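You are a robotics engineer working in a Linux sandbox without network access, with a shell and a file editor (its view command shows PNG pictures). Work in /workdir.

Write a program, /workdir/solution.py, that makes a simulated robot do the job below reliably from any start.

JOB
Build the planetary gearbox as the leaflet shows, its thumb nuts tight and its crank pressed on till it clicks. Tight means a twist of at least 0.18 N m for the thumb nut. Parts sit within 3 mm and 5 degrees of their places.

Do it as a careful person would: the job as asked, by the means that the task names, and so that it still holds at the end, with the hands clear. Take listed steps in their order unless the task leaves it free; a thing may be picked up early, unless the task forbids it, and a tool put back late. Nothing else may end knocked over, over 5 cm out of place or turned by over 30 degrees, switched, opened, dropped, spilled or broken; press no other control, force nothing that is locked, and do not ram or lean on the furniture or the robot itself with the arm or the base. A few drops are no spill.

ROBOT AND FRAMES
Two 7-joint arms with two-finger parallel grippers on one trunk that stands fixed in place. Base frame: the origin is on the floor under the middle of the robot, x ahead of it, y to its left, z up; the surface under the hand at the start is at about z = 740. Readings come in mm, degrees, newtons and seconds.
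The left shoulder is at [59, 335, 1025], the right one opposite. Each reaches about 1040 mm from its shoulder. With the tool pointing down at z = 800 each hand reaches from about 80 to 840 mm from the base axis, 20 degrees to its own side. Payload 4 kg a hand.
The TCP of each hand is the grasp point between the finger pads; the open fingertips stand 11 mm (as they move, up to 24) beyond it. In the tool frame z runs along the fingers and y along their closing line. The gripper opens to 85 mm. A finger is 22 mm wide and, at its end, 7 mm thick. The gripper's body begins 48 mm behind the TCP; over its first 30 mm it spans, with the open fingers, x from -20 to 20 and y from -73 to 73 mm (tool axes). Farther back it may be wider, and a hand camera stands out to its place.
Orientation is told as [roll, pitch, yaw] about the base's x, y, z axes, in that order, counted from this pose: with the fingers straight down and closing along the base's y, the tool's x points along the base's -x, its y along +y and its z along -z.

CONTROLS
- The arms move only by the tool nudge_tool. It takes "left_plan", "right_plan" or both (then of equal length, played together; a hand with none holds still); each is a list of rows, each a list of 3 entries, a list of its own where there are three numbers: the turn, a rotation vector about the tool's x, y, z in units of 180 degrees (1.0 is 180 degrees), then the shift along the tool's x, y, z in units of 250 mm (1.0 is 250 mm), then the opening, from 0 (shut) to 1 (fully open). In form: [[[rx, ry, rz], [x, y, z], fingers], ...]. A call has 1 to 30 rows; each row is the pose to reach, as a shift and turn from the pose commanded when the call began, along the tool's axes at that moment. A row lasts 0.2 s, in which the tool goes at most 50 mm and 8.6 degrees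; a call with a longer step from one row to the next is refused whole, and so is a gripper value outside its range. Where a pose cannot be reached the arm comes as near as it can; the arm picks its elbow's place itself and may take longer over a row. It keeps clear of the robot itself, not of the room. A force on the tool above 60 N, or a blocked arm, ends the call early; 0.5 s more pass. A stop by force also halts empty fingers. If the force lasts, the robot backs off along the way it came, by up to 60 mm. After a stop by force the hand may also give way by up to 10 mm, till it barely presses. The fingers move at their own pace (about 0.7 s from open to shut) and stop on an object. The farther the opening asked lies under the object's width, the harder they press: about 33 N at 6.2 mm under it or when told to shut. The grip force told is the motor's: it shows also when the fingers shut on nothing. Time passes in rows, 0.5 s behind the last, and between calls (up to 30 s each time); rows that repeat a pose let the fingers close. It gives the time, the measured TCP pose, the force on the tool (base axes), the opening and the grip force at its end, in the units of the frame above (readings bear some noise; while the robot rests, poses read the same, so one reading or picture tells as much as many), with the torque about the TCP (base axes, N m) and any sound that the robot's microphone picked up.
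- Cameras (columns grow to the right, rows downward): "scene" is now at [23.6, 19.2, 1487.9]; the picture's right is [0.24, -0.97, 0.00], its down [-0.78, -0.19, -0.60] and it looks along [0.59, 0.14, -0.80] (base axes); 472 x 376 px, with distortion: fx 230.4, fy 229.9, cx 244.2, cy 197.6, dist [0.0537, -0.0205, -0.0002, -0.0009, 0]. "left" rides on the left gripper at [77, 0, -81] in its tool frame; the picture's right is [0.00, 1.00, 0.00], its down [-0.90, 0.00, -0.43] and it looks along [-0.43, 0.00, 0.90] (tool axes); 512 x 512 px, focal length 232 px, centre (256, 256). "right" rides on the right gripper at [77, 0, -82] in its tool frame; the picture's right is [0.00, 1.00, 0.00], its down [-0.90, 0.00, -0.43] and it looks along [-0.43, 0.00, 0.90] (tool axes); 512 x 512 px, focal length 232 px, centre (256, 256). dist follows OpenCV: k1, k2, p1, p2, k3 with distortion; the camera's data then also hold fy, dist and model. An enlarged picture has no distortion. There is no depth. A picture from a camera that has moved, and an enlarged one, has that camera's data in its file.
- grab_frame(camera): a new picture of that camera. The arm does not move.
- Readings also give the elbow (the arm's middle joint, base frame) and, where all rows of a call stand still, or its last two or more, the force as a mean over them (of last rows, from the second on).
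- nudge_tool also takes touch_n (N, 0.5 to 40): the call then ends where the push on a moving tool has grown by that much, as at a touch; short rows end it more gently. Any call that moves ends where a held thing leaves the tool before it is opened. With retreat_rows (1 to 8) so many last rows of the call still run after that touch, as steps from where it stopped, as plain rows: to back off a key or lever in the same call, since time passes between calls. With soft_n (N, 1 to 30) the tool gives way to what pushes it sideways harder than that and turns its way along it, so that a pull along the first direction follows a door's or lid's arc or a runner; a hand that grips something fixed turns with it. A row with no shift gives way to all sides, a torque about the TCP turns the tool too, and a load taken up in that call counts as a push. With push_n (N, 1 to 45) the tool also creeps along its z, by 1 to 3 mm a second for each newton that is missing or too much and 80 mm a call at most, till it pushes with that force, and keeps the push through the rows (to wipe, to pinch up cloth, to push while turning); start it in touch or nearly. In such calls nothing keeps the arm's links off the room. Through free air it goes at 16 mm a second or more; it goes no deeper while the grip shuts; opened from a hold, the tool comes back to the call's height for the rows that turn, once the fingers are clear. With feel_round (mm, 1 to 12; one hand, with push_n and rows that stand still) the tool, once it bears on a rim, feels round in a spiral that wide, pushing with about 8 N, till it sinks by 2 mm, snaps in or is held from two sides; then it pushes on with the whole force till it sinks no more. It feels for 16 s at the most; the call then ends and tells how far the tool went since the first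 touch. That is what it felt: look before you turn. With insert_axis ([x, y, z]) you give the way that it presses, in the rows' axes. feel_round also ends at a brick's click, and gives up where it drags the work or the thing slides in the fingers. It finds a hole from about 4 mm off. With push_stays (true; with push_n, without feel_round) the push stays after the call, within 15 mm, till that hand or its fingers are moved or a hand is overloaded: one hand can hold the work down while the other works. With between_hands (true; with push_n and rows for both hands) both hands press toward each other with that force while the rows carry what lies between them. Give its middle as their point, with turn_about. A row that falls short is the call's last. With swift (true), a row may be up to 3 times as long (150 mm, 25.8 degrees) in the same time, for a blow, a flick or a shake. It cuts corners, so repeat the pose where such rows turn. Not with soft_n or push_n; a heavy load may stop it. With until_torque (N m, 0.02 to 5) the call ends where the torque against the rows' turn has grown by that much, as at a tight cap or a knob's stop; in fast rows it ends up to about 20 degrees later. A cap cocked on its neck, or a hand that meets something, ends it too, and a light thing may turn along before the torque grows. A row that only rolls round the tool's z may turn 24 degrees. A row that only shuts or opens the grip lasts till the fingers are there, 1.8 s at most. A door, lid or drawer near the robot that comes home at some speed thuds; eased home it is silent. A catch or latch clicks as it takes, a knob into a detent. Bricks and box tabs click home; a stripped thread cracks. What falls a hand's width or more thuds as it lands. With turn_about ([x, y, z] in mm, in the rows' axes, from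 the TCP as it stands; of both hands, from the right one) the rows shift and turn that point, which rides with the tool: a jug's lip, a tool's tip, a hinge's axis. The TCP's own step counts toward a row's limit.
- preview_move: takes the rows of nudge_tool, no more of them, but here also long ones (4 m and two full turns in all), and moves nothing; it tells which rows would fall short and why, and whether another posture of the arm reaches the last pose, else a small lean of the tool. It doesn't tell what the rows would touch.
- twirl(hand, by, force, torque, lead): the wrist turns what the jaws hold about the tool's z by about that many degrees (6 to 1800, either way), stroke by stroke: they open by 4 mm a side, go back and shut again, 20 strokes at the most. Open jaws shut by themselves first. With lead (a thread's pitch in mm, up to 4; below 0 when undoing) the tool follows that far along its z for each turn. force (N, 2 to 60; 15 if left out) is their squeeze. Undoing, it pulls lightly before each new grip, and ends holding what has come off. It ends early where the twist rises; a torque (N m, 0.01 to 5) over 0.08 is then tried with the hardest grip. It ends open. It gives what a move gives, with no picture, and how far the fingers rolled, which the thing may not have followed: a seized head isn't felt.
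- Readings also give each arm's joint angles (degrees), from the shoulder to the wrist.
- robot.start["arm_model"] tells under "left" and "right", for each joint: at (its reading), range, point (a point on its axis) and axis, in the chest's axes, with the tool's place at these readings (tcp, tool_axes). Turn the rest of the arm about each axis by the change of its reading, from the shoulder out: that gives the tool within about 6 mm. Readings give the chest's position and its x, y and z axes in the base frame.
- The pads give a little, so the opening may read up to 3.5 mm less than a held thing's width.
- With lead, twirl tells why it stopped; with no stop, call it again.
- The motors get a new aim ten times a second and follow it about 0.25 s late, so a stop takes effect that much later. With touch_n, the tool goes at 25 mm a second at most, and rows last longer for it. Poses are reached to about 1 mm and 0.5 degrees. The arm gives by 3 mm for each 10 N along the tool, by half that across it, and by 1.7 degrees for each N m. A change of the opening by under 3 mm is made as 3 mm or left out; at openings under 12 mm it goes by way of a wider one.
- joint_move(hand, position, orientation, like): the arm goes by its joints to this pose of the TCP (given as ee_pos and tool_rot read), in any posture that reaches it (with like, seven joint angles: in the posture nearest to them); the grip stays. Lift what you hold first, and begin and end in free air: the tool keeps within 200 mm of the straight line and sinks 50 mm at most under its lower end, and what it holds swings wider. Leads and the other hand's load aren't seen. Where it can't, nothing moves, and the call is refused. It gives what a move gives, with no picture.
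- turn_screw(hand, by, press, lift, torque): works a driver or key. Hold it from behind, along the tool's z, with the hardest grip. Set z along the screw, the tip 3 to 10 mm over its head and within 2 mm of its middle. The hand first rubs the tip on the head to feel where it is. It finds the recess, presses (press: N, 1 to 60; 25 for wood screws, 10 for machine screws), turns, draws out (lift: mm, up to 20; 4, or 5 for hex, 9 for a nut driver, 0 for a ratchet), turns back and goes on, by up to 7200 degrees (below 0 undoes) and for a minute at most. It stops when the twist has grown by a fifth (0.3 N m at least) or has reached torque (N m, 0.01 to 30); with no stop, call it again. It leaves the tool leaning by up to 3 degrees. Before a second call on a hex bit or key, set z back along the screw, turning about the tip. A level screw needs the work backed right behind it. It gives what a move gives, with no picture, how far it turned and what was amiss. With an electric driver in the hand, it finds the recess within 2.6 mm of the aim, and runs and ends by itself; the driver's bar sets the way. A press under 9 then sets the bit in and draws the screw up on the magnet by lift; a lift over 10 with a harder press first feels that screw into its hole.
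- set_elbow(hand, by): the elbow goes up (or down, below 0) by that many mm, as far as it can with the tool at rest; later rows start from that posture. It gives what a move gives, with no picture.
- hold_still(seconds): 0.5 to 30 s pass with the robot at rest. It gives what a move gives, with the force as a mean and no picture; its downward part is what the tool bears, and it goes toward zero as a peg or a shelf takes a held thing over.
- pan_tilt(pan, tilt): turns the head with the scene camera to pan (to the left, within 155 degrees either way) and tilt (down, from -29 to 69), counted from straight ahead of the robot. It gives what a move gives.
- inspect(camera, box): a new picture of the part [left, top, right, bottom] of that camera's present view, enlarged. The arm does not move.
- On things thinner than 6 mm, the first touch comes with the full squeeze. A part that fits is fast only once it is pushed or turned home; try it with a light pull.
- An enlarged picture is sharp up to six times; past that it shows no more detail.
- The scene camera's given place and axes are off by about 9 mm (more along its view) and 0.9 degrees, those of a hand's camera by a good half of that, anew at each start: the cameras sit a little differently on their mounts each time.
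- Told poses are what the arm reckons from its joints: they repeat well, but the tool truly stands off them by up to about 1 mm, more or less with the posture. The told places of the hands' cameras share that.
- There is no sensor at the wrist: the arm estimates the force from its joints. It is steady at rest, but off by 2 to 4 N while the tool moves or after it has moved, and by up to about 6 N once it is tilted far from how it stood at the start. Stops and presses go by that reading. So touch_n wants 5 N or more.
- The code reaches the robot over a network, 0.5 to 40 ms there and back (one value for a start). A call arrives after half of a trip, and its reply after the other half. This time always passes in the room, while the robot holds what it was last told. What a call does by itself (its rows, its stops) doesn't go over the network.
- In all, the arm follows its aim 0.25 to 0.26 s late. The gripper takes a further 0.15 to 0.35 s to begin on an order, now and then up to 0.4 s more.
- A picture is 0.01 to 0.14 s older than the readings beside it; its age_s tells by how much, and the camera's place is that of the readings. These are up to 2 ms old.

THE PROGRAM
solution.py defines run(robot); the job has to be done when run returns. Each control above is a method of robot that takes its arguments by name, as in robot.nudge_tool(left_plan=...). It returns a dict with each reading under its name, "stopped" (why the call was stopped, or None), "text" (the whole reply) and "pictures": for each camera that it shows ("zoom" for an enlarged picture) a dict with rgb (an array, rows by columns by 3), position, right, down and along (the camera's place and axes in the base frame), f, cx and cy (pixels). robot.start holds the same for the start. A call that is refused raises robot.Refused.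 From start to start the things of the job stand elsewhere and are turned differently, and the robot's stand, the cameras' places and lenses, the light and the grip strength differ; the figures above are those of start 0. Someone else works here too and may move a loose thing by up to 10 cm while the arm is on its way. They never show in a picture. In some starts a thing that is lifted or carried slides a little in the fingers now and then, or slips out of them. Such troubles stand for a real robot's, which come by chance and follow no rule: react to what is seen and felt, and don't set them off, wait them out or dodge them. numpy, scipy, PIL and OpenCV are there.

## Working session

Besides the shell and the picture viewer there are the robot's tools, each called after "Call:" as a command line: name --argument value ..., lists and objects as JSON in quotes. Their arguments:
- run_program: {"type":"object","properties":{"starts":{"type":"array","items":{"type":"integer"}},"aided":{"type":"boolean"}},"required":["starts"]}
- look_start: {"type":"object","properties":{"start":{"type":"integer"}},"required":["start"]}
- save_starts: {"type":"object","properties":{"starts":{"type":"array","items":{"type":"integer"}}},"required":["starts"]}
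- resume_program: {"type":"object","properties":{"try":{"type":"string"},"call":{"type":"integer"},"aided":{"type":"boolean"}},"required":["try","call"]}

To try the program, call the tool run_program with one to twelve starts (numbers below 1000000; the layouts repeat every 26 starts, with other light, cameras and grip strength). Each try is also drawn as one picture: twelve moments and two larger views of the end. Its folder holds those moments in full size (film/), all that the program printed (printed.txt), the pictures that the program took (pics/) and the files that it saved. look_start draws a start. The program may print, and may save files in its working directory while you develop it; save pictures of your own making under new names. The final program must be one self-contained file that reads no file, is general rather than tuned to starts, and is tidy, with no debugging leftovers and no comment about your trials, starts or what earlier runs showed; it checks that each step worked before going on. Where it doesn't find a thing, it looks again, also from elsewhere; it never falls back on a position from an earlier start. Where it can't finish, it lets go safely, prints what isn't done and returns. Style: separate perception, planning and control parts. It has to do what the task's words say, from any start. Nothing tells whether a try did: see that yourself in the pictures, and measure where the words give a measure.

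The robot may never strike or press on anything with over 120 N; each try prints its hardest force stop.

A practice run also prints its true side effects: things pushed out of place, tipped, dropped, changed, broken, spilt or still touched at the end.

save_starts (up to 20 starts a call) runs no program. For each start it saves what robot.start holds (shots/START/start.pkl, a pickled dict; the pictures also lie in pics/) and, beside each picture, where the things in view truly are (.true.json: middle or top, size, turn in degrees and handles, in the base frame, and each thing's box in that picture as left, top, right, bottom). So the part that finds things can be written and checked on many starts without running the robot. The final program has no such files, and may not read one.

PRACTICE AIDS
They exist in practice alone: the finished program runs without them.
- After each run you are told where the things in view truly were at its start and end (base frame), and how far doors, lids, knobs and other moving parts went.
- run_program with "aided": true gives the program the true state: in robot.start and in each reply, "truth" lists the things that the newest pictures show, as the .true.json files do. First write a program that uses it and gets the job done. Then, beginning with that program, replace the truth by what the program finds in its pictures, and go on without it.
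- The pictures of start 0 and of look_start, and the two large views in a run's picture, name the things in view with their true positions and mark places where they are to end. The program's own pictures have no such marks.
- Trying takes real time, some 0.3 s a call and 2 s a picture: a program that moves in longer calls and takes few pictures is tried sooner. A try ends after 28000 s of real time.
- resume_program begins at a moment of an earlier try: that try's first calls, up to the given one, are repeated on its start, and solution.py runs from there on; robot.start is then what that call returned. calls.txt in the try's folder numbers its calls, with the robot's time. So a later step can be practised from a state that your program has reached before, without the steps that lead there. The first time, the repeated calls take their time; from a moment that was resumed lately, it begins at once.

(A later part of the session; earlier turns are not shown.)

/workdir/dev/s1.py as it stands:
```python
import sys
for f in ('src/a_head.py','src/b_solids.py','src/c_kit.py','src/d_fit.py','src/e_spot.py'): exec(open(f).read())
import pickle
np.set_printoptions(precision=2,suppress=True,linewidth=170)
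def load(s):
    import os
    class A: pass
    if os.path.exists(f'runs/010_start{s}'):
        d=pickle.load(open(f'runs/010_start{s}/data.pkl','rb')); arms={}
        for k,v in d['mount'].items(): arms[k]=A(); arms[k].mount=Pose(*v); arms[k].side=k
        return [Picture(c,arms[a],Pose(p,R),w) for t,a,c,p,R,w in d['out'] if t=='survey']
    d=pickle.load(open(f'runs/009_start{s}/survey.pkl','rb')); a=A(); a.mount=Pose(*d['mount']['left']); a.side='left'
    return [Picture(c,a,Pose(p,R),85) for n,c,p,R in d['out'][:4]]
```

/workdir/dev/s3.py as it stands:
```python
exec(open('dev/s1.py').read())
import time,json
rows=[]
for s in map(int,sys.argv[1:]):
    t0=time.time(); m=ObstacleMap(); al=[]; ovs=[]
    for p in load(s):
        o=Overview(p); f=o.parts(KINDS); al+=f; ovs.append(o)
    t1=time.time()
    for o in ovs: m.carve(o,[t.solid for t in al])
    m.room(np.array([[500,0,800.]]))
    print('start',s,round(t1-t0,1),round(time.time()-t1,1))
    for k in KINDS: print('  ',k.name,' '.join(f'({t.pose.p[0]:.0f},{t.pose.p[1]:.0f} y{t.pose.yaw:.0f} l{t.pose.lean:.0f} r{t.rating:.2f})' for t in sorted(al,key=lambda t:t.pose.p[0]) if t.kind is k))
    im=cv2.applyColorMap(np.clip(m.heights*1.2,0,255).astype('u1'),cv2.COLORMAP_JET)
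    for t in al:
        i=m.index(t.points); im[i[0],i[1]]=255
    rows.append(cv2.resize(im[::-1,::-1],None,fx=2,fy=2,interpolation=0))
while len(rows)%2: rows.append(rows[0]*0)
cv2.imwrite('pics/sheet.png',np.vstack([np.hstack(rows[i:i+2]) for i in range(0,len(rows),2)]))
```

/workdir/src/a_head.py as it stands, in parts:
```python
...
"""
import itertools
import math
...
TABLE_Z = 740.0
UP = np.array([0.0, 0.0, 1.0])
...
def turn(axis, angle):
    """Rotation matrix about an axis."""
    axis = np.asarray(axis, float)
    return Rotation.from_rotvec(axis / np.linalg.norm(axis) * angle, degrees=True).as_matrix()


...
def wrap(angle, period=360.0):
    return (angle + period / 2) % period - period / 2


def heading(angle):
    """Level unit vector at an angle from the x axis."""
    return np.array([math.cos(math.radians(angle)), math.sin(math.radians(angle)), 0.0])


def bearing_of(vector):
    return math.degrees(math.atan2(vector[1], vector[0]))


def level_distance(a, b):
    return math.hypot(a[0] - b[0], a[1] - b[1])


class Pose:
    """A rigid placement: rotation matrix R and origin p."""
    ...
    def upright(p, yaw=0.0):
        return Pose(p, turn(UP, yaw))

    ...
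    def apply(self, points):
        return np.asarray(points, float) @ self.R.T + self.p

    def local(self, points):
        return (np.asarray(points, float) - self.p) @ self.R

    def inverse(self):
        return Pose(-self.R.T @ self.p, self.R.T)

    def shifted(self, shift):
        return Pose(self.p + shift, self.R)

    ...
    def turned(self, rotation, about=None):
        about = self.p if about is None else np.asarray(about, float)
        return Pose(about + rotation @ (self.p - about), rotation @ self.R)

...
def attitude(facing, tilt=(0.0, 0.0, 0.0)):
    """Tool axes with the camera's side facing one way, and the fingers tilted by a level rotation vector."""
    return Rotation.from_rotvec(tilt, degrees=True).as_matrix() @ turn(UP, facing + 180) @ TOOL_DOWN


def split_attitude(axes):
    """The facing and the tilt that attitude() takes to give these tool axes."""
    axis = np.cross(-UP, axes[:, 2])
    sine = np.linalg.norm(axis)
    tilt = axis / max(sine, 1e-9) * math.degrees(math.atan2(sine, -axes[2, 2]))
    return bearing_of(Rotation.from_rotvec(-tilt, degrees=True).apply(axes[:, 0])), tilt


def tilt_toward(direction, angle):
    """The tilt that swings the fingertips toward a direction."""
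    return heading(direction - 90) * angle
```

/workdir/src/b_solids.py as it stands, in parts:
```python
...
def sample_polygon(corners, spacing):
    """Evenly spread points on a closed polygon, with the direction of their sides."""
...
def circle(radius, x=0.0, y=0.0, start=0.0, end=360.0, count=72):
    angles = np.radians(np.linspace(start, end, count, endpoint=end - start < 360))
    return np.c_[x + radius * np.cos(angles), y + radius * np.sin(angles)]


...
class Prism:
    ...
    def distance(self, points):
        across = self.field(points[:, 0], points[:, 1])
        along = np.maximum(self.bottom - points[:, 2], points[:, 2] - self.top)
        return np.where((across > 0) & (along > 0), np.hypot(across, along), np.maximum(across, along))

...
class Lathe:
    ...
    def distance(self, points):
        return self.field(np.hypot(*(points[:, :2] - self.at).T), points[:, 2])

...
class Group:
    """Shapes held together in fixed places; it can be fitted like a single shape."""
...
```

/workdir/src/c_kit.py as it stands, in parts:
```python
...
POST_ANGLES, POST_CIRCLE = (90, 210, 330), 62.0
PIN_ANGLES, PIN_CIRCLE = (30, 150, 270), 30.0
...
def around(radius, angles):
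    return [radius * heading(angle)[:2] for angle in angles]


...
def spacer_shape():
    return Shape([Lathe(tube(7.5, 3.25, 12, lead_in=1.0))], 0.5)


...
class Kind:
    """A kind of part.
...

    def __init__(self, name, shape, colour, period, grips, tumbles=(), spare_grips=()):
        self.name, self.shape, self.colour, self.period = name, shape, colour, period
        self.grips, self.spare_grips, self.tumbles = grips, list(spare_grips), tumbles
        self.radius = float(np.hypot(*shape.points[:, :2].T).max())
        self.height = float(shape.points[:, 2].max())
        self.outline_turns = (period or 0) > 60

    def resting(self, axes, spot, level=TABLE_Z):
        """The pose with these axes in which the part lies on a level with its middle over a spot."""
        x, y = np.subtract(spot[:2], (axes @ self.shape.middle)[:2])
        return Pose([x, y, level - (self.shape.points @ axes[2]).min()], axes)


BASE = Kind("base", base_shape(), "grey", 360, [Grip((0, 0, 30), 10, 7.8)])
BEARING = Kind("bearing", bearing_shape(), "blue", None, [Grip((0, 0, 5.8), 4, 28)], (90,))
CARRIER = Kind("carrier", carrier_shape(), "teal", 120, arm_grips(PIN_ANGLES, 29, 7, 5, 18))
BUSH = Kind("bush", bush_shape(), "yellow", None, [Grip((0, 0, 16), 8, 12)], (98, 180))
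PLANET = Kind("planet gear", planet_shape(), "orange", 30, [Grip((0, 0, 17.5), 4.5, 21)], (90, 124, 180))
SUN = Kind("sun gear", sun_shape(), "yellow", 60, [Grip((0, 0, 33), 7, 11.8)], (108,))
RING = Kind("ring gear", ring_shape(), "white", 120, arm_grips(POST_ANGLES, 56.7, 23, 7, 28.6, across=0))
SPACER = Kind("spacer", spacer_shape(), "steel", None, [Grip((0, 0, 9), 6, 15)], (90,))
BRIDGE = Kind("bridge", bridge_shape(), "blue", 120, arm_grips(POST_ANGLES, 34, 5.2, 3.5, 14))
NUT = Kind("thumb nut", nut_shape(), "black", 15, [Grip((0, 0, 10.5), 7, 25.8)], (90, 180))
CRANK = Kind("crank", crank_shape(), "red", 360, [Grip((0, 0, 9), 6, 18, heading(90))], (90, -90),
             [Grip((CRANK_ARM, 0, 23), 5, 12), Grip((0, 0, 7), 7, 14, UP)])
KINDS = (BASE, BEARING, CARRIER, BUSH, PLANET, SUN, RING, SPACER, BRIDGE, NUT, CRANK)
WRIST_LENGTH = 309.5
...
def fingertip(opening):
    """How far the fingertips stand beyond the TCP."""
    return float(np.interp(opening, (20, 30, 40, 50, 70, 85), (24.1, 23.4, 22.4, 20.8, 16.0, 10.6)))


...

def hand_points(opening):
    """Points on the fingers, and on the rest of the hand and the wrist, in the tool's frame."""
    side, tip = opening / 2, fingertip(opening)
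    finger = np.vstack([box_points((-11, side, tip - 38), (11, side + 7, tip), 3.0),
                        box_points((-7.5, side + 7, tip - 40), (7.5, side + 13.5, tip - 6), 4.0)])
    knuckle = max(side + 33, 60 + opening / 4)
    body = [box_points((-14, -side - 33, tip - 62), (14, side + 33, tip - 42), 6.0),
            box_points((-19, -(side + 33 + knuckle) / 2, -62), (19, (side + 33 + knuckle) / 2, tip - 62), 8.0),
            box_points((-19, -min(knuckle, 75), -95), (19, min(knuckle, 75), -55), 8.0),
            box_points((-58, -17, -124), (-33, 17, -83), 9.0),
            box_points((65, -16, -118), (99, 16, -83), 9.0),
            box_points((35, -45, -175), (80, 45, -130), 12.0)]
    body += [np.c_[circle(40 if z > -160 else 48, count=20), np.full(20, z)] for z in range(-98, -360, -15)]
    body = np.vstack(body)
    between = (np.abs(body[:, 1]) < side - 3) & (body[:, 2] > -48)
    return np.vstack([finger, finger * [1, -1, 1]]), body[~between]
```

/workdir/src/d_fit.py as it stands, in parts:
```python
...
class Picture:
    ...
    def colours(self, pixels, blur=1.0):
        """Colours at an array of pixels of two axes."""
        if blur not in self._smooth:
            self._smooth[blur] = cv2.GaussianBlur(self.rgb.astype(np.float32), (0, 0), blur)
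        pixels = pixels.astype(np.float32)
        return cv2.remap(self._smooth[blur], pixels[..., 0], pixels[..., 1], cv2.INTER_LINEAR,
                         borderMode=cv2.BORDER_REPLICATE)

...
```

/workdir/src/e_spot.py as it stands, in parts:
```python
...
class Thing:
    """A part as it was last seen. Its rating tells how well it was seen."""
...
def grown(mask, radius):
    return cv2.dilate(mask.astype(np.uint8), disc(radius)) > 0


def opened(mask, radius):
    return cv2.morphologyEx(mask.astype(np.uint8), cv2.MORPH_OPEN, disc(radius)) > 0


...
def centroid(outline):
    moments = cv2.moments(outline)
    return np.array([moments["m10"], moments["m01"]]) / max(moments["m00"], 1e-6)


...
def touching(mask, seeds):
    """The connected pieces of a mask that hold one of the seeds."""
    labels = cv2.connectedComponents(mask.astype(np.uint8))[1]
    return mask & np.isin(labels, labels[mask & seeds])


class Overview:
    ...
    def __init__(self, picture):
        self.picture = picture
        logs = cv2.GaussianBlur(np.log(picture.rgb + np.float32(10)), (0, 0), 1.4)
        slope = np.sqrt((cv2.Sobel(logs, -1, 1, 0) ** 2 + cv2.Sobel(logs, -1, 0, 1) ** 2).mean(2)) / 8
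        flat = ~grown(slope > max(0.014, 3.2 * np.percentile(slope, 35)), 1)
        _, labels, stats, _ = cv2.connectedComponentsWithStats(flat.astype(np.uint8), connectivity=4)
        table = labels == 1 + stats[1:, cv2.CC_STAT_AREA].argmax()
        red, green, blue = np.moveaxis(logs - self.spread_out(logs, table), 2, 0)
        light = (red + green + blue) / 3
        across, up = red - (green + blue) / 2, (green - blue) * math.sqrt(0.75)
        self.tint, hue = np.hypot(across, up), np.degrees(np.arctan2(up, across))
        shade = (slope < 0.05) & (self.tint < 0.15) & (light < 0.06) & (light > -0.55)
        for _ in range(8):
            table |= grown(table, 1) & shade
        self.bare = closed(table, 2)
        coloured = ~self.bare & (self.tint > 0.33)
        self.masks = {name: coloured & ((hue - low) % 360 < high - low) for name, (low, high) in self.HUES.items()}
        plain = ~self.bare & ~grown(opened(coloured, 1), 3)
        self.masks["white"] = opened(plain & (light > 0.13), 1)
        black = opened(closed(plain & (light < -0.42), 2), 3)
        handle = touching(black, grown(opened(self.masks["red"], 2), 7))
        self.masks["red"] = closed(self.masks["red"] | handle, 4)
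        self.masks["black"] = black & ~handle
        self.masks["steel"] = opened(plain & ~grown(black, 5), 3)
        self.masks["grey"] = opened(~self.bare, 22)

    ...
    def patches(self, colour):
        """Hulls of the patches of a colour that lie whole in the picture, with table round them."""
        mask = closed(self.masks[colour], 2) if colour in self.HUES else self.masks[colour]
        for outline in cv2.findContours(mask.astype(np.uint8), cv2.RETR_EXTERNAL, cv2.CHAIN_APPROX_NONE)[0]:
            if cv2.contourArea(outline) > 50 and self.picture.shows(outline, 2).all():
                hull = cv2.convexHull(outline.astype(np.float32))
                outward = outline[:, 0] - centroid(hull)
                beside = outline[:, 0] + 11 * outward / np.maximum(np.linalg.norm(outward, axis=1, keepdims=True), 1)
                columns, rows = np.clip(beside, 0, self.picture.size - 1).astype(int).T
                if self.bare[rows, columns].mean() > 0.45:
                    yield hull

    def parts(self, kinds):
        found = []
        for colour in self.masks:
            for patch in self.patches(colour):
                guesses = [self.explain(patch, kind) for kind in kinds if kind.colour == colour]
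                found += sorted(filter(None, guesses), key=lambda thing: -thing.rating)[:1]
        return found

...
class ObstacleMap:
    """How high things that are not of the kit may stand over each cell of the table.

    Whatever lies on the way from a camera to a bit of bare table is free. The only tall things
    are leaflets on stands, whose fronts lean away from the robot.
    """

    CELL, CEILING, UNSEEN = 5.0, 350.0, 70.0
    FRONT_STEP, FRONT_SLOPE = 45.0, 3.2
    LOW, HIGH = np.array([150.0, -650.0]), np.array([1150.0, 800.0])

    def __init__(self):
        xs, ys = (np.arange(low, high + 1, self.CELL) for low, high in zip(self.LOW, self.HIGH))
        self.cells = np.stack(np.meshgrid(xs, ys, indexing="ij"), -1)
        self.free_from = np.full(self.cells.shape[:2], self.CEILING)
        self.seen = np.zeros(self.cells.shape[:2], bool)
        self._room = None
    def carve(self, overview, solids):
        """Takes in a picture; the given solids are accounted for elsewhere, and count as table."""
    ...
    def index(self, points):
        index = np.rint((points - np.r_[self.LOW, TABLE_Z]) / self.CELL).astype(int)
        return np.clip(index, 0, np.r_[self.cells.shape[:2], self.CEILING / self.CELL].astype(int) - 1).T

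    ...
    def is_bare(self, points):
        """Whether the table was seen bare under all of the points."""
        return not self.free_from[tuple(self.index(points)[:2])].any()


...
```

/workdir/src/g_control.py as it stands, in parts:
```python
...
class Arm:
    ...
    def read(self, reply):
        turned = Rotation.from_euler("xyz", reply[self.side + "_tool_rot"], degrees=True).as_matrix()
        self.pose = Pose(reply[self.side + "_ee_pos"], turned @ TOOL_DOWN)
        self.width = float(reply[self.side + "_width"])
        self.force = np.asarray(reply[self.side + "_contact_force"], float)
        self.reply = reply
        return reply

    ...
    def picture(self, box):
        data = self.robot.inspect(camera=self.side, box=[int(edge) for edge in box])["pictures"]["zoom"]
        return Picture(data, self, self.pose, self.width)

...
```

View /workdir/pics/sheet.png

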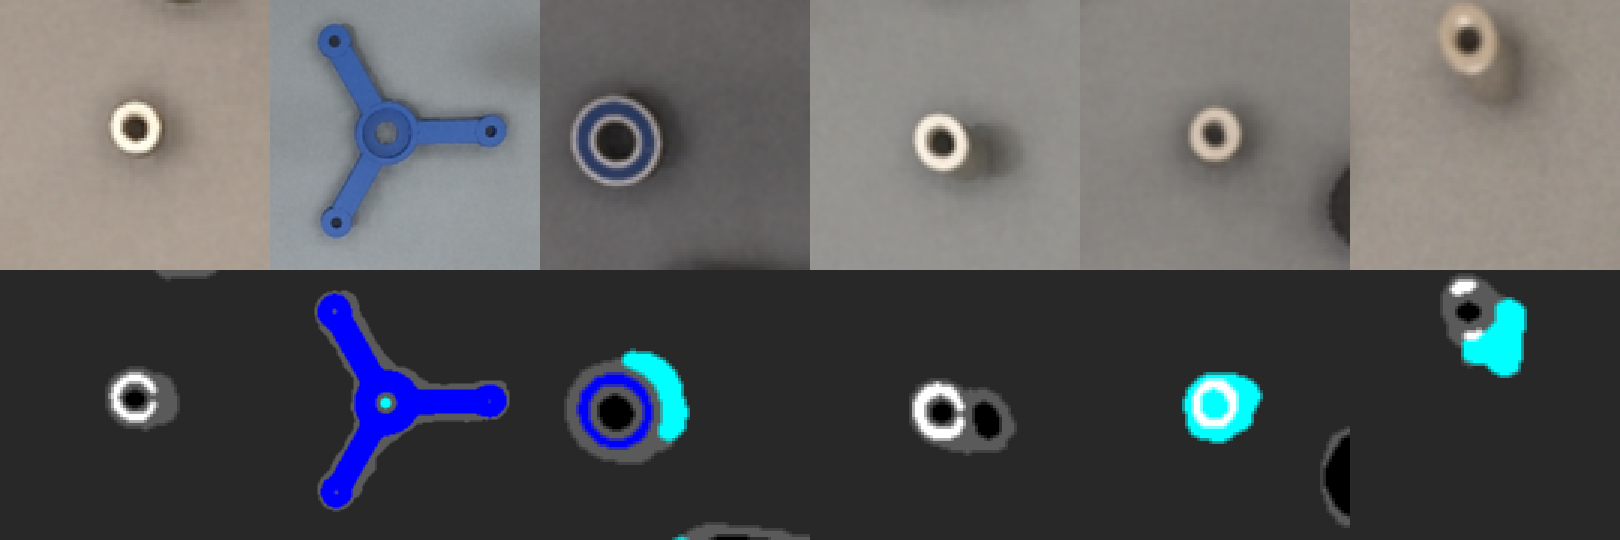

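```bash
cd /workdir; python3 - <<'E'
s=open('/workdir/src/e_spot.py').read()
s=s.replace('''        self.masks["steel"] = opened(plain & ~grown(black, 5), 3)
''','''        islands = opened(~self.bare, 4)
        self.masks["steel"] = ~grown(~islands | touching(islands, opened(coloured, 1) | opened(black, 8)), 2)
''')
s=s.replace('''                outward = outline[:, 0] - centroid(hull)
                beside = outline[:, 0] + 11 * outward / np.maximum(np.linalg.norm(outward, axis=1, keepdims=True), 1)
                columns, rows = np.clip(beside, 0, self.picture.size - 1).astype(int).T
''','''                rim, along = sample_polygon(hull[:, 0], 3)
                columns, rows = np.clip(rim + 11 * along[:, ::-1] * [1, -1], 0, self.picture.size - 1).astype(int).T
''')
s=s.replace("if kind.colour == colour]","if colour in kind.colours]").replace("FRONT_STEP, FRONT_SLOPE = 45.0, 3.2","FRONT_STEP, FRONT_SLOPE = 45.0, 2.2")
open('/workdir/src/e_spot.py','w').write(s)
s=open('/workdir/src/c_kit.py').read()
s=s.replace("def __init__(self, name, shape, colour,","def __init__(self, name, shape, colours,").replace("self.colour, self.period = name, shape, colour, period","self.colours, self.period = name, shape, colours.split(), period").replace('spacer_shape(), "steel"','spacer_shape(), "steel white"')
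s+='''

class Step:
    """One part of the leaflet, and its seat in the base's frame.

    lets_go: how far above its seat it is released, where the fingers have no room to follow it.
    """

    def __init__(self, label, kind, spot, height, yaw=0.0, lets_go=0.0):
        self.label, self.kind, self.lets_go = label, kind, lets_go
        self.seat = Pose.upright([*spot, height], yaw)


def steps_at(label, kind, radius, angles, height, yaw=0.0):
    return [Step(f"{label} {number}", kind, spot, height, yaw) for number, spot in enumerate(around(radius, angles), 1)]


AXIS = (0.0, 0.0)
LEAFLET = [
    Step("lower bearing", BEARING, AXIS, 10),
    Step("carrier", CARRIER, AXIS, 13),
    *steps_at("bush", BUSH, PIN_CIRCLE, PIN_ANGLES, 24),
    *steps_at("planet gear", PLANET, PIN_CIRCLE, PIN_ANGLES, 26, yaw=15),
    Step("sun gear", SUN, AXIS, 26),
    Step("ring gear", RING, AXIS, 10),
    *steps_at("spacer", SPACER, POST_CIRCLE, POST_ANGLES, 37),
    Step("bridge", BRIDGE, AXIS, 49),
    Step("upper bearing", BEARING, AXIS, 52, lets_go=3.5),
    *steps_at("thumb nut", NUT, POST_CIRCLE, POST_ANGLES, 56.5),
    Step("crank", CRANK, AXIS, 64),
]
'''
open('/workdir/src/c_kit.py','w').write(s)
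E
python3 dev/s3.py 11 4 10 3 | cut -c1-260 | grep -E 'start|spacer|bridge'
cat > src/f_plan.py <<'E'


# ======================================================================================
# Planning: what lies where, what an arm can reach, grasps and routes
# ======================================================================================

UPPER_ARM, FOREARM = 420.7, 314.4
CRUISE_Z = TABLE_Z + 86.0
ROOM_NEEDED, ROOM_ENOUGH = 1.2, 7.0


def wrist_state(shoulder, tool):
    """With the elbow up: the wrist's distance from the shoulder, its bend, and its roll from mid-range."""
    span = tool.apply([0, 0, -WRIST_LENGTH]) - shoulder
    stretch = float(np.linalg.norm(span))
    along = span / stretch
    upward = UP - along * along[2]
    ahead = (UPPER_ARM ** 2 - FOREARM ** 2 + stretch ** 2) / (2 * stretch)
    elbow = along * ahead + upward / np.linalg.norm(upward) * math.sqrt(max(UPPER_ARM ** 2 - ahead ** 2, 0))
    forearm = (span - elbow) @ tool.R
    return stretch, math.degrees(math.atan2(math.hypot(*forearm[:2]), forearm[2])), bearing_of(forearm)


def reaches(arm, tool):
    stretch, bend, roll = wrist_state(arm.shoulder, tool)
    own_side = tool.apply([0, 0, -WRIST_LENGTH])[1] * np.sign(arm.shoulder[1])
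    return 290 <= stretch <= 724 and 15 <= bend <= 110 and abs(roll) <= 152 and own_side > -170


def straight_way(arm, start, goal, step=45.0, turn_step=8.0):
    """Poses on the straight way to a goal, rolling the wrist through the middle of its range."""
    (facing, tilt), (end_facing, end_tilt) = split_attitude(start.R), split_attitude(goal.R)
    swing = wrap(end_facing - facing)
    roll = wrist_state(arm.shoulder, goal)[2] - wrist_state(arm.shoulder, start)[2]
    swing += 360 * round((roll - swing) / 360)
    count = math.ceil(max(np.linalg.norm(goal.p - start.p) / step, math.hypot(swing, *(end_tilt - tilt)) / turn_step, 1))
    return [Pose(start.p + share * (goal.p - start.p), attitude(facing + share * swing, tilt + share * (end_tilt - tilt)))
            for share in np.arange(1, count + 1) / count]


class Gearbox(Thing):
    """The base with the parts that are on it so far; their poses are in the base's frame."""

    def __init__(self, pose):
        self.fitted = {}
        super().__init__(self.as_kind(), pose)

    def as_kind(self, without=None):
        members = [(BASE.shape, Pose())] + [thing.solid for step, thing in self.fitted.items() if step is not without]
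        return Kind("gearbox", Group(members), "grey", 360, BASE.grips)

    def put(self, step, pose):
        self.fitted[step] = Thing(step.kind, pose)
        self.kind = self.as_kind()

    def take_off(self, step):
        self.fitted.pop(step, None)
        self.kind = self.as_kind()


class Bench:
    """All that is known of the table: loose parts, the gearbox and the obstacles."""

    def __init__(self):
        self.things, self.gearbox, self.obstacles = [], None, ObstacleMap()

    @property
    def everything(self):
        return self.things + [self.gearbox] * (self.gearbox is not None)

    def take_in(self, overviews):
        """Adds what the pictures show. Of two sightings of one place, the better one stands."""
        kinds = [self.gearbox.kind if kind is BASE and self.gearbox else kind for kind in KINDS]
        sightings = sorted((thing for view in overviews for thing in view.parts(kinds)), key=lambda thing: -thing.rating)
        kept = []
        for thing in sightings:
            if not any(self.same_place(thing, other) for other in kept):
                kept.append(thing)
        bases = [thing for thing in kept if thing.kind.colours == BASE.colours and thing.rating > 0.5]
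        if bases:
            self.gearbox = self.gearbox or Gearbox(bases[0].pose)
            self.gearbox.pose = bases[0].pose
        loose = [thing for thing in kept if thing.kind.colours != BASE.colours]
        self.things = loose + [old for old in self.things if not any(self.same_place(old, thing) for thing in loose)]
        for view in overviews:
            self.obstacles.carve(view, [thing.solid for thing in self.everything])

    @staticmethod
    def same_place(first, second):
        return level_distance(first.middle, second.middle) < 0.6 * (first.kind.radius + second.kind.radius) \
            if first.kind is second.kind else level_distance(first.middle, second.middle) < 12

    def loose(self, kind):
        return [thing for thing in self.things if thing.kind is kind]

    def room(self, points, without=None):
        """The distance from the points to all but the table top and one thing, up to what is enough."""
        room = min(self.obstacles.room(points) - 2, ROOM_ENOUGH)
        for thing in self.everything:
            shape = thing.kind.shape
            near = points[((points - thing.middle) ** 2).sum(1) < (shape.radius + ROOM_ENOUGH) ** 2]
            if thing is not without and len(near):
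                room = min(room, float(shape.distance(thing.pose.local(near)).min()))
        return room

    def room_for_hand(self, tools, opening, without=None):
        fingers, body = hand_points(round(opening))
        body = np.vstack([tool.apply(body) for tool in tools])
        points = np.vstack([body] + [tool.apply(fingers) for tool in tools])
        return min(self.room(points[points[:, 2] < TABLE_Z + ObstacleMap.CEILING], without), body[:, 2].min() - TABLE_Z - 6)


class Grasp:
    """The tool's pose in a part's frame, and the width between the fingers."""

    def __init__(self, tool, width):
        self.tool, self.width = tool, width
        self.opening, self.release = width + 12, width + 7


def closing_lines(grip, pose):
    """The level lines along which the fingers can close on a grip."""
    axis = pose.R[:, 2]
    if grip.closing is None and abs(axis[2]) > 0.94:
        return [heading(bearing_of(pose.R[:, 0]) + angle) for angle in np.arange(7.5, 360, 15)]
    line = np.cross(axis, UP) if grip.closing is None else pose.R @ grip.closing
    return [heading(bearing_of(line)), -heading(bearing_of(line))] if abs(line[2]) < 0.25 else []


def fits_round(kind, tool, width, poses):
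    """Whether the fingers keep off the rest of a part, and off the table that it lies on in each of the poses."""
    fingers = tool.apply(hand_points(round(width + 2))[0])
    return all(pose.apply(fingers)[:, 2].min() > pose.apply(kind.shape.points)[:, 2].min() + 1.3 for pose in poses) \
        and kind.shape.distance(fingers).min() > 0.3


def grasps_of(thing, grips, tilt=0.0, tumble=0.0):
    """The deepest grasp for each closing line. The hand is tilted about that line, and may then tumble the part about it."""
    to_part = thing.pose.inverse()
    for grip in grips:
        holds = [(depth, offset) for depth in np.linspace(grip.depth, 2.2, 4) for offset in (0, 3.5, -3.5, 7, -7)]
        holds = sorted(holds, key=lambda hold: abs(hold[1]) / 3 - hold[0]) if tilt else holds[::5]
        for line in closing_lines(grip, thing.pose):
            along = turn(line, tilt) @ -UP
            axes = np.array([np.cross(line, along), line, along]).T
            poses = [thing.pose, thing.pose.turned(turn(line, tumble))]
            for depth, offset in holds:
                tool = to_part @ Pose(thing.pose.apply(grip.point) - axes @ [offset, 0, fingertip(grip.width) - depth], axes)
                if fits_round(thing.kind, tool, grip.width, poses):
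                    yield Grasp(tool, grip.width)
                    break


def hover_for(tool, lowest):
    """The pose behind a tool pose, along its fingers, at which a point now at the given height is at cruising height."""
    return tool.shifted(tool.R[:, 2] * max(CRUISE_Z - lowest, 25.0) / tool.R[2, 2])


def room_to_come(bench, arm, grasp, pose, kind, opening, without=None):
    """The room that the hand has on its way to a part in a pose; below zero if it is out of reach."""
    tool = pose @ grasp.tool
    hover = hover_for(tool, pose.apply(kind.shape.points)[:, 2].min())
    if not (reaches(arm, tool) and reaches(arm, hover)):
        return -math.inf
    way = [tool] if tool.R[2, 2] < -0.999 else straight_way(arm, hover, tool, step=20)
    return bench.room_for_hand(way, opening, without)


def comfort(arm, tool):
    """A small penalty for a wrist that is rolled far."""
    return abs(wrist_state(arm.shoulder, tool)[2]) / 200


def like_poses(kind, pose):
    """The poses in which a part looks the same."""
    return [pose @ Pose.upright((0, 0, 0), angle) for angle in np.arange(0, 360, kind.period or 15)]


def best_seating(bench, arm, grasp, kind, seat):
    """Of the like poses on a seat, the one that leaves the hand most room; and that room."""
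    ranked = []
    for pose in like_poses(kind, seat):
        room = room_to_come(bench, arm, grasp, pose, kind, grasp.release)
        ranked.append((room - comfort(arm, pose @ grasp.tool), room, pose))
    _, room, pose = max(ranked, key=lambda entry: entry[0])
    return pose, room


def plan_direct(bench, arm, thing, seat):
    """A grasp from straight above with which a standing part can be taken and seated, or None."""
    if thing.pose.lean > 10:
        return None
    kind, ranked, at_seat = thing.kind, [], {}
    for grasp in grasps_of(thing, kind.grips):
        room = room_to_come(bench, arm, grasp, thing.pose, kind, grasp.opening, without=thing)
        if room >= ROOM_NEEDED:
            phase = round(grasp.tool.yaw_of_fingers % (kind.period or 15), 1)
            if phase not in at_seat:
                at_seat[phase] = best_seating(bench, arm, grasp, kind, seat)[1]
            if at_seat[phase] > 0:
                ranked.append((room + at_seat[phase] - comfort(arm, thing.pose @ grasp.tool), grasp))
    return max(ranked, key=lambda entry: entry[0])[1] if ranked else None


def free_poses(bench, thing, axes_list, near):
    """Poses with the given axes on bare table with room round them, beginning near a point."""
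    spots = [(x, y) for x in range(330, 660, 40) for y in range(-240, 560, 40)]
    reach = thing.kind.shape.radius + 32
    patch = np.c_[np.vstack([circle(r, count=24) for r in np.linspace(4, reach, 6)]), np.full(144, TABLE_Z + 5)]
    for spot in sorted(spots, key=lambda spot: level_distance(spot, near)):
        points = patch + [*spot, 0]
        if bench.obstacles.is_bare(points) and bench.room(points, without=thing) > 5:
            yield [thing.kind.resting(axes, spot) for axes in axes_list]


def plan_setting_down(bench, arm, thing, grasp, axes_list, near, spots=12):
    """A free pose that the hand can bring a part to, or None."""
    for poses in itertools.islice(free_poses(bench, thing, axes_list, near), spots):
        for pose in sorted(poses, key=lambda pose: comfort(arm, pose @ grasp.tool)):
            if room_to_come(bench, arm, grasp, pose, thing.kind, grasp.opening, without=thing) > 5:
                return pose
    return None


def all_yaws(axes, yaws=range(0, 360, 30)):
    return [turn(UP, yaw) @ axes for yaw in yaws]


def ranked_grasps(bench, arm, thing, grasps):
    rooms = [(room_to_come(bench, arm, grasp, thing.pose, thing.kind, grasp.opening, without=thing), grasp) for grasp in grasps]
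    return sorted(((room - comfort(arm, thing.pose @ grasp.tool), grasp) for room, grasp in rooms if room >= ROOM_NEEDED),
                  key=lambda entry: -entry[0])


def plan_standing_up(bench, arm, thing, near):
    """A grasp and a free pose that turn a part up to stand, or an upturned one onto its side; or None."""
    lean = thing.pose.lean
    turn_by = lean if lean < 150 else 180 - thing.kind.tumbles[0] if thing.kind.tumbles else None
    if turn_by is None:
        return None
    for share in (0.5, 0.42, 0.58):
        for sign in (1, -1):
            grasps = grasps_of(thing, thing.kind.spare_grips + thing.kind.grips, -sign * share * turn_by, sign * turn_by)
            for _, grasp in ranked_grasps(bench, arm, thing, grasps)[:4]:
                axes = turn((thing.pose @ grasp.tool).R[:, 1], sign * turn_by) @ thing.pose.R
                if abs(Pose(R=axes).lean - (lean - turn_by)) < 12:
                    axes = upright_axes(axes) if lean < 150 else axes
                    pose = plan_setting_down(bench, arm, thing, grasp, all_yaws(axes), near)
                    if pose:
                        return grasp, pose
    return None


def plan_fetching(bench, arms, thing, near):
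    """An arm, a grasp and a free pose that bring a part near a point as it lies; or None.

    A lying part ends with its top toward the first arm's shoulder, ready to be stood up.
    """
    if 10 < thing.pose.lean < 150:
        toward = bearing_of(arms[0].shoulder[:2] - near) - bearing_of(thing.pose.R[:, 2])
        axes_list = all_yaws(thing.pose.R, toward + np.array([0, -25, 25, -50, 50]))
    else:
        axes_list = all_yaws(thing.pose.R)
    options = []
    for tilt in (0, 12, 24, 35, 45):
        for arm in arms:
            grasps = [grasp for sign in {tilt, -tilt} for grasp in grasps_of(thing, thing.kind.grips + thing.kind.spare_grips, sign)]
            options += [(room - tilt / 12, arm, grasp) for room, grasp in ranked_grasps(bench, arm, thing, grasps)[:4]]
        if options and max(option[0] for option in options) > ROOM_ENOUGH - 2 - tilt / 12:
            break
    for _, arm, grasp in sorted(options, key=lambda option: -option[0]):
        pose = plan_setting_down(bench, arm, thing, grasp, axes_list, near)
        if pose:
            return arm, grasp, pose
    return None


def plan_route(bench, arm, goal, load_points):
    """Poses that lead to a goal over or round all that is known; load_points are in the tool's frame."""
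    def drawn_in(pose, back, rise):
        inward = (arm.shoulder - pose.p) * [1, 1, 0]
        return pose.shifted(inward / np.linalg.norm(inward) * min(back, max(np.linalg.norm(inward) - 380, 0)) + UP * rise)

    best = None
    for back, rise in ((0, 0), (30, 45), (120, 45), (220, 90)):
        stops = [arm.pose, goal] if not rise else [arm.pose, drawn_in(arm.pose, back, rise), drawn_in(goal, back, rise), goal]
        way = [pose for start, end in zip(stops, stops[1:]) for pose in straight_way(arm, start, end)]
        room = bench.room_for_hand(way, arm.opening)
        if len(load_points):
            room = min(room, bench.room(np.vstack([pose.apply(load_points) for pose in way])))
        if room > 4:
            return way
        if best is None or room > best[0] + 0.5:
            best = room, way
    return best[1]


def camera_over(arm, point, axes, height, offset=(0.0, 0.0)):
    """The tool pose that holds the camera at a height over a point, offset along the tool's x and y."""
    return Pose(np.asarray(point, float) + UP * height + axes[:, :2] @ offset * [1, 1, 0] - axes @ arm.mount.p, axes)


def plan_view(bench, arm, point, height):
    """A pose from which the camera sees a point from above, or None."""
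    outward = bearing_of(point - arm.shoulder)
    for tilt, back in ((12, 0), (25, 0), (25, 70), (40, 40), (40, 130), (45, 220)):
        for facing in (outward, 0.0):
            tool = camera_over(arm, point, attitude(facing, tilt_toward(facing, tilt)), height, (-back, 0))
            if reaches(arm, tool) and bench.room_for_hand([tool], arm.FULL_OPENING) > 5:
                return tool
    return None


def plan_calibration(bench, arm):
    """Standing parts, each with poses from which to see it from many sides; round parts come first."""
    views = ((0, 200, 0, 0), (0, 190, 130, 0), (0, 320, 10, 110), (-115, 200, 20, -70), (-115, 190, 120, 0),
             (115, 200, 20, 70), (115, 190, 120, 0))
    order = (BEARING, PLANET, BUSH, SPACER, NUT, SUN, CARRIER, BRIDGE, RING)
    standing = [thing for thing in bench.things if thing.kind in order and thing.pose.lean < 5 and thing.rating > 0.45]
    for thing in sorted(standing, key=lambda thing: 60 * order.index(thing.kind) + level_distance(thing.middle, arm.shoulder)):
        outward = bearing_of(thing.middle - arm.shoulder)
        tools = [camera_over(arm, thing.pose.p, attitude(outward + swing), height, offset) for swing, height, *offset in views]
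        if all(reaches(arm, tool) for tool in tools) and bench.room_for_hand(tools, arm.FULL_OPENING) > 5:
            yield thing, tools
E
cat >> src/a_head.py <<'E'


def upright_axes(axes):
    """The nearest axes whose z is vertical."""
    return turn(UP, Pose(R=axes).yaw)
E
python3 - <<'E'
s=open('/workdir/src/f_plan.py').read()
s=s.replace("grasp.tool.yaw_of_fingers %","bearing_of(grasp.tool.R[:, 1]) %").replace("phase = round(bearing_of(grasp.tool.R[:, 1]) % (kind.period or 15), 1)","phase = kind.outline_turns and grasp or round(bearing_of(grasp.tool.R[:, 1]) % (kind.period or 15))")
open('/workdir/src/f_plan.py','w').write(s)
s=open('/workdir/src/c_kit.py').read()
s=s.replace("def hand_points(opening):","@functools.cache\ndef hand_points(opening):")
open('/workdir/src/c_kit.py','w').write(s)
s=open('/workdir/src/a_head.py').read()
s=s.replace("import itertools","import functools\nimport itertools")
open('/workdir/src/a_head.py','w').write(s)
E
```

```text
start 11 10.4 2.3
   spacer (460,183 y0 l0 r0.70) (460,183 y0 l0 r0.75) (636,-328 y0 l0 r0.35) (650,18 y40 l81 r0.51) (671,-51 y0 l0 r0.73) (672,-52 y0 l0 r0.62) (672,-52 y0 l0 r0.72) (673,-55 y0 l0 r0.76) (674,-54 y0 l0 r0.56) (690,-214 y0 l0 r0.68) (690,-214 y0 l0 r0.71)
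   bridge (773,322 y50 l0 r0.88)
start 4 11.9 4.4
   spacer (437,7 y0 l0 r0.69) (437,7 y0 l0 r0.81) (506,-42 y0 l0 r0.63) (506,-42 y0 l0 r0.73) (516,-35 y0 l0 r0.66) (516,-35 y0 l0 r0.71) (573,-262 y127 l75 r0.41) (617,-17 y0 l0 r0.70) (617,-18 y0 l0 r0.60) (617,-18 y0 l0 r0.78) (624,-12 y0 l0 r0.73) (624,-12
   bridge (705,402 y61 l0 r0.90)
start 10 17.1 3.2
   spacer (546,-230 y0 l0 r0.68) (546,-230 y0 l0 r0.61) (642,-298 y160 l90 r0.37) (644,-291 y0 l0 r0.63) (652,-289 y0 l0 r0.69) (652,-289 y0 l0 r0.70) (788,-225 y0 l0 r0.60) (788,-225 y0 l0 r0.65)
   bridge (674,181 y52 l0 r0.87)
start 3 12.4 3.4
   spacer (521,-132 y0 l0 r0.69) (521,-132 y0 l0 r0.64) (568,-333 y0 l0 r0.43) (625,-70 y0 l0 r0.73) (625,-70 y0 l0 r0.61) (631,-90 y0 l0 r0.61) (637,-91 y0 l0 r0.63) (637,-91 y0 l0 r0.69) (689,-79 y0 l0 r0.58) (689,-79 y0 l0 r0.72) (700,-101 y0 l0 r0.69) (700
   bridge (692,386 y38 l0 r0.86)
```

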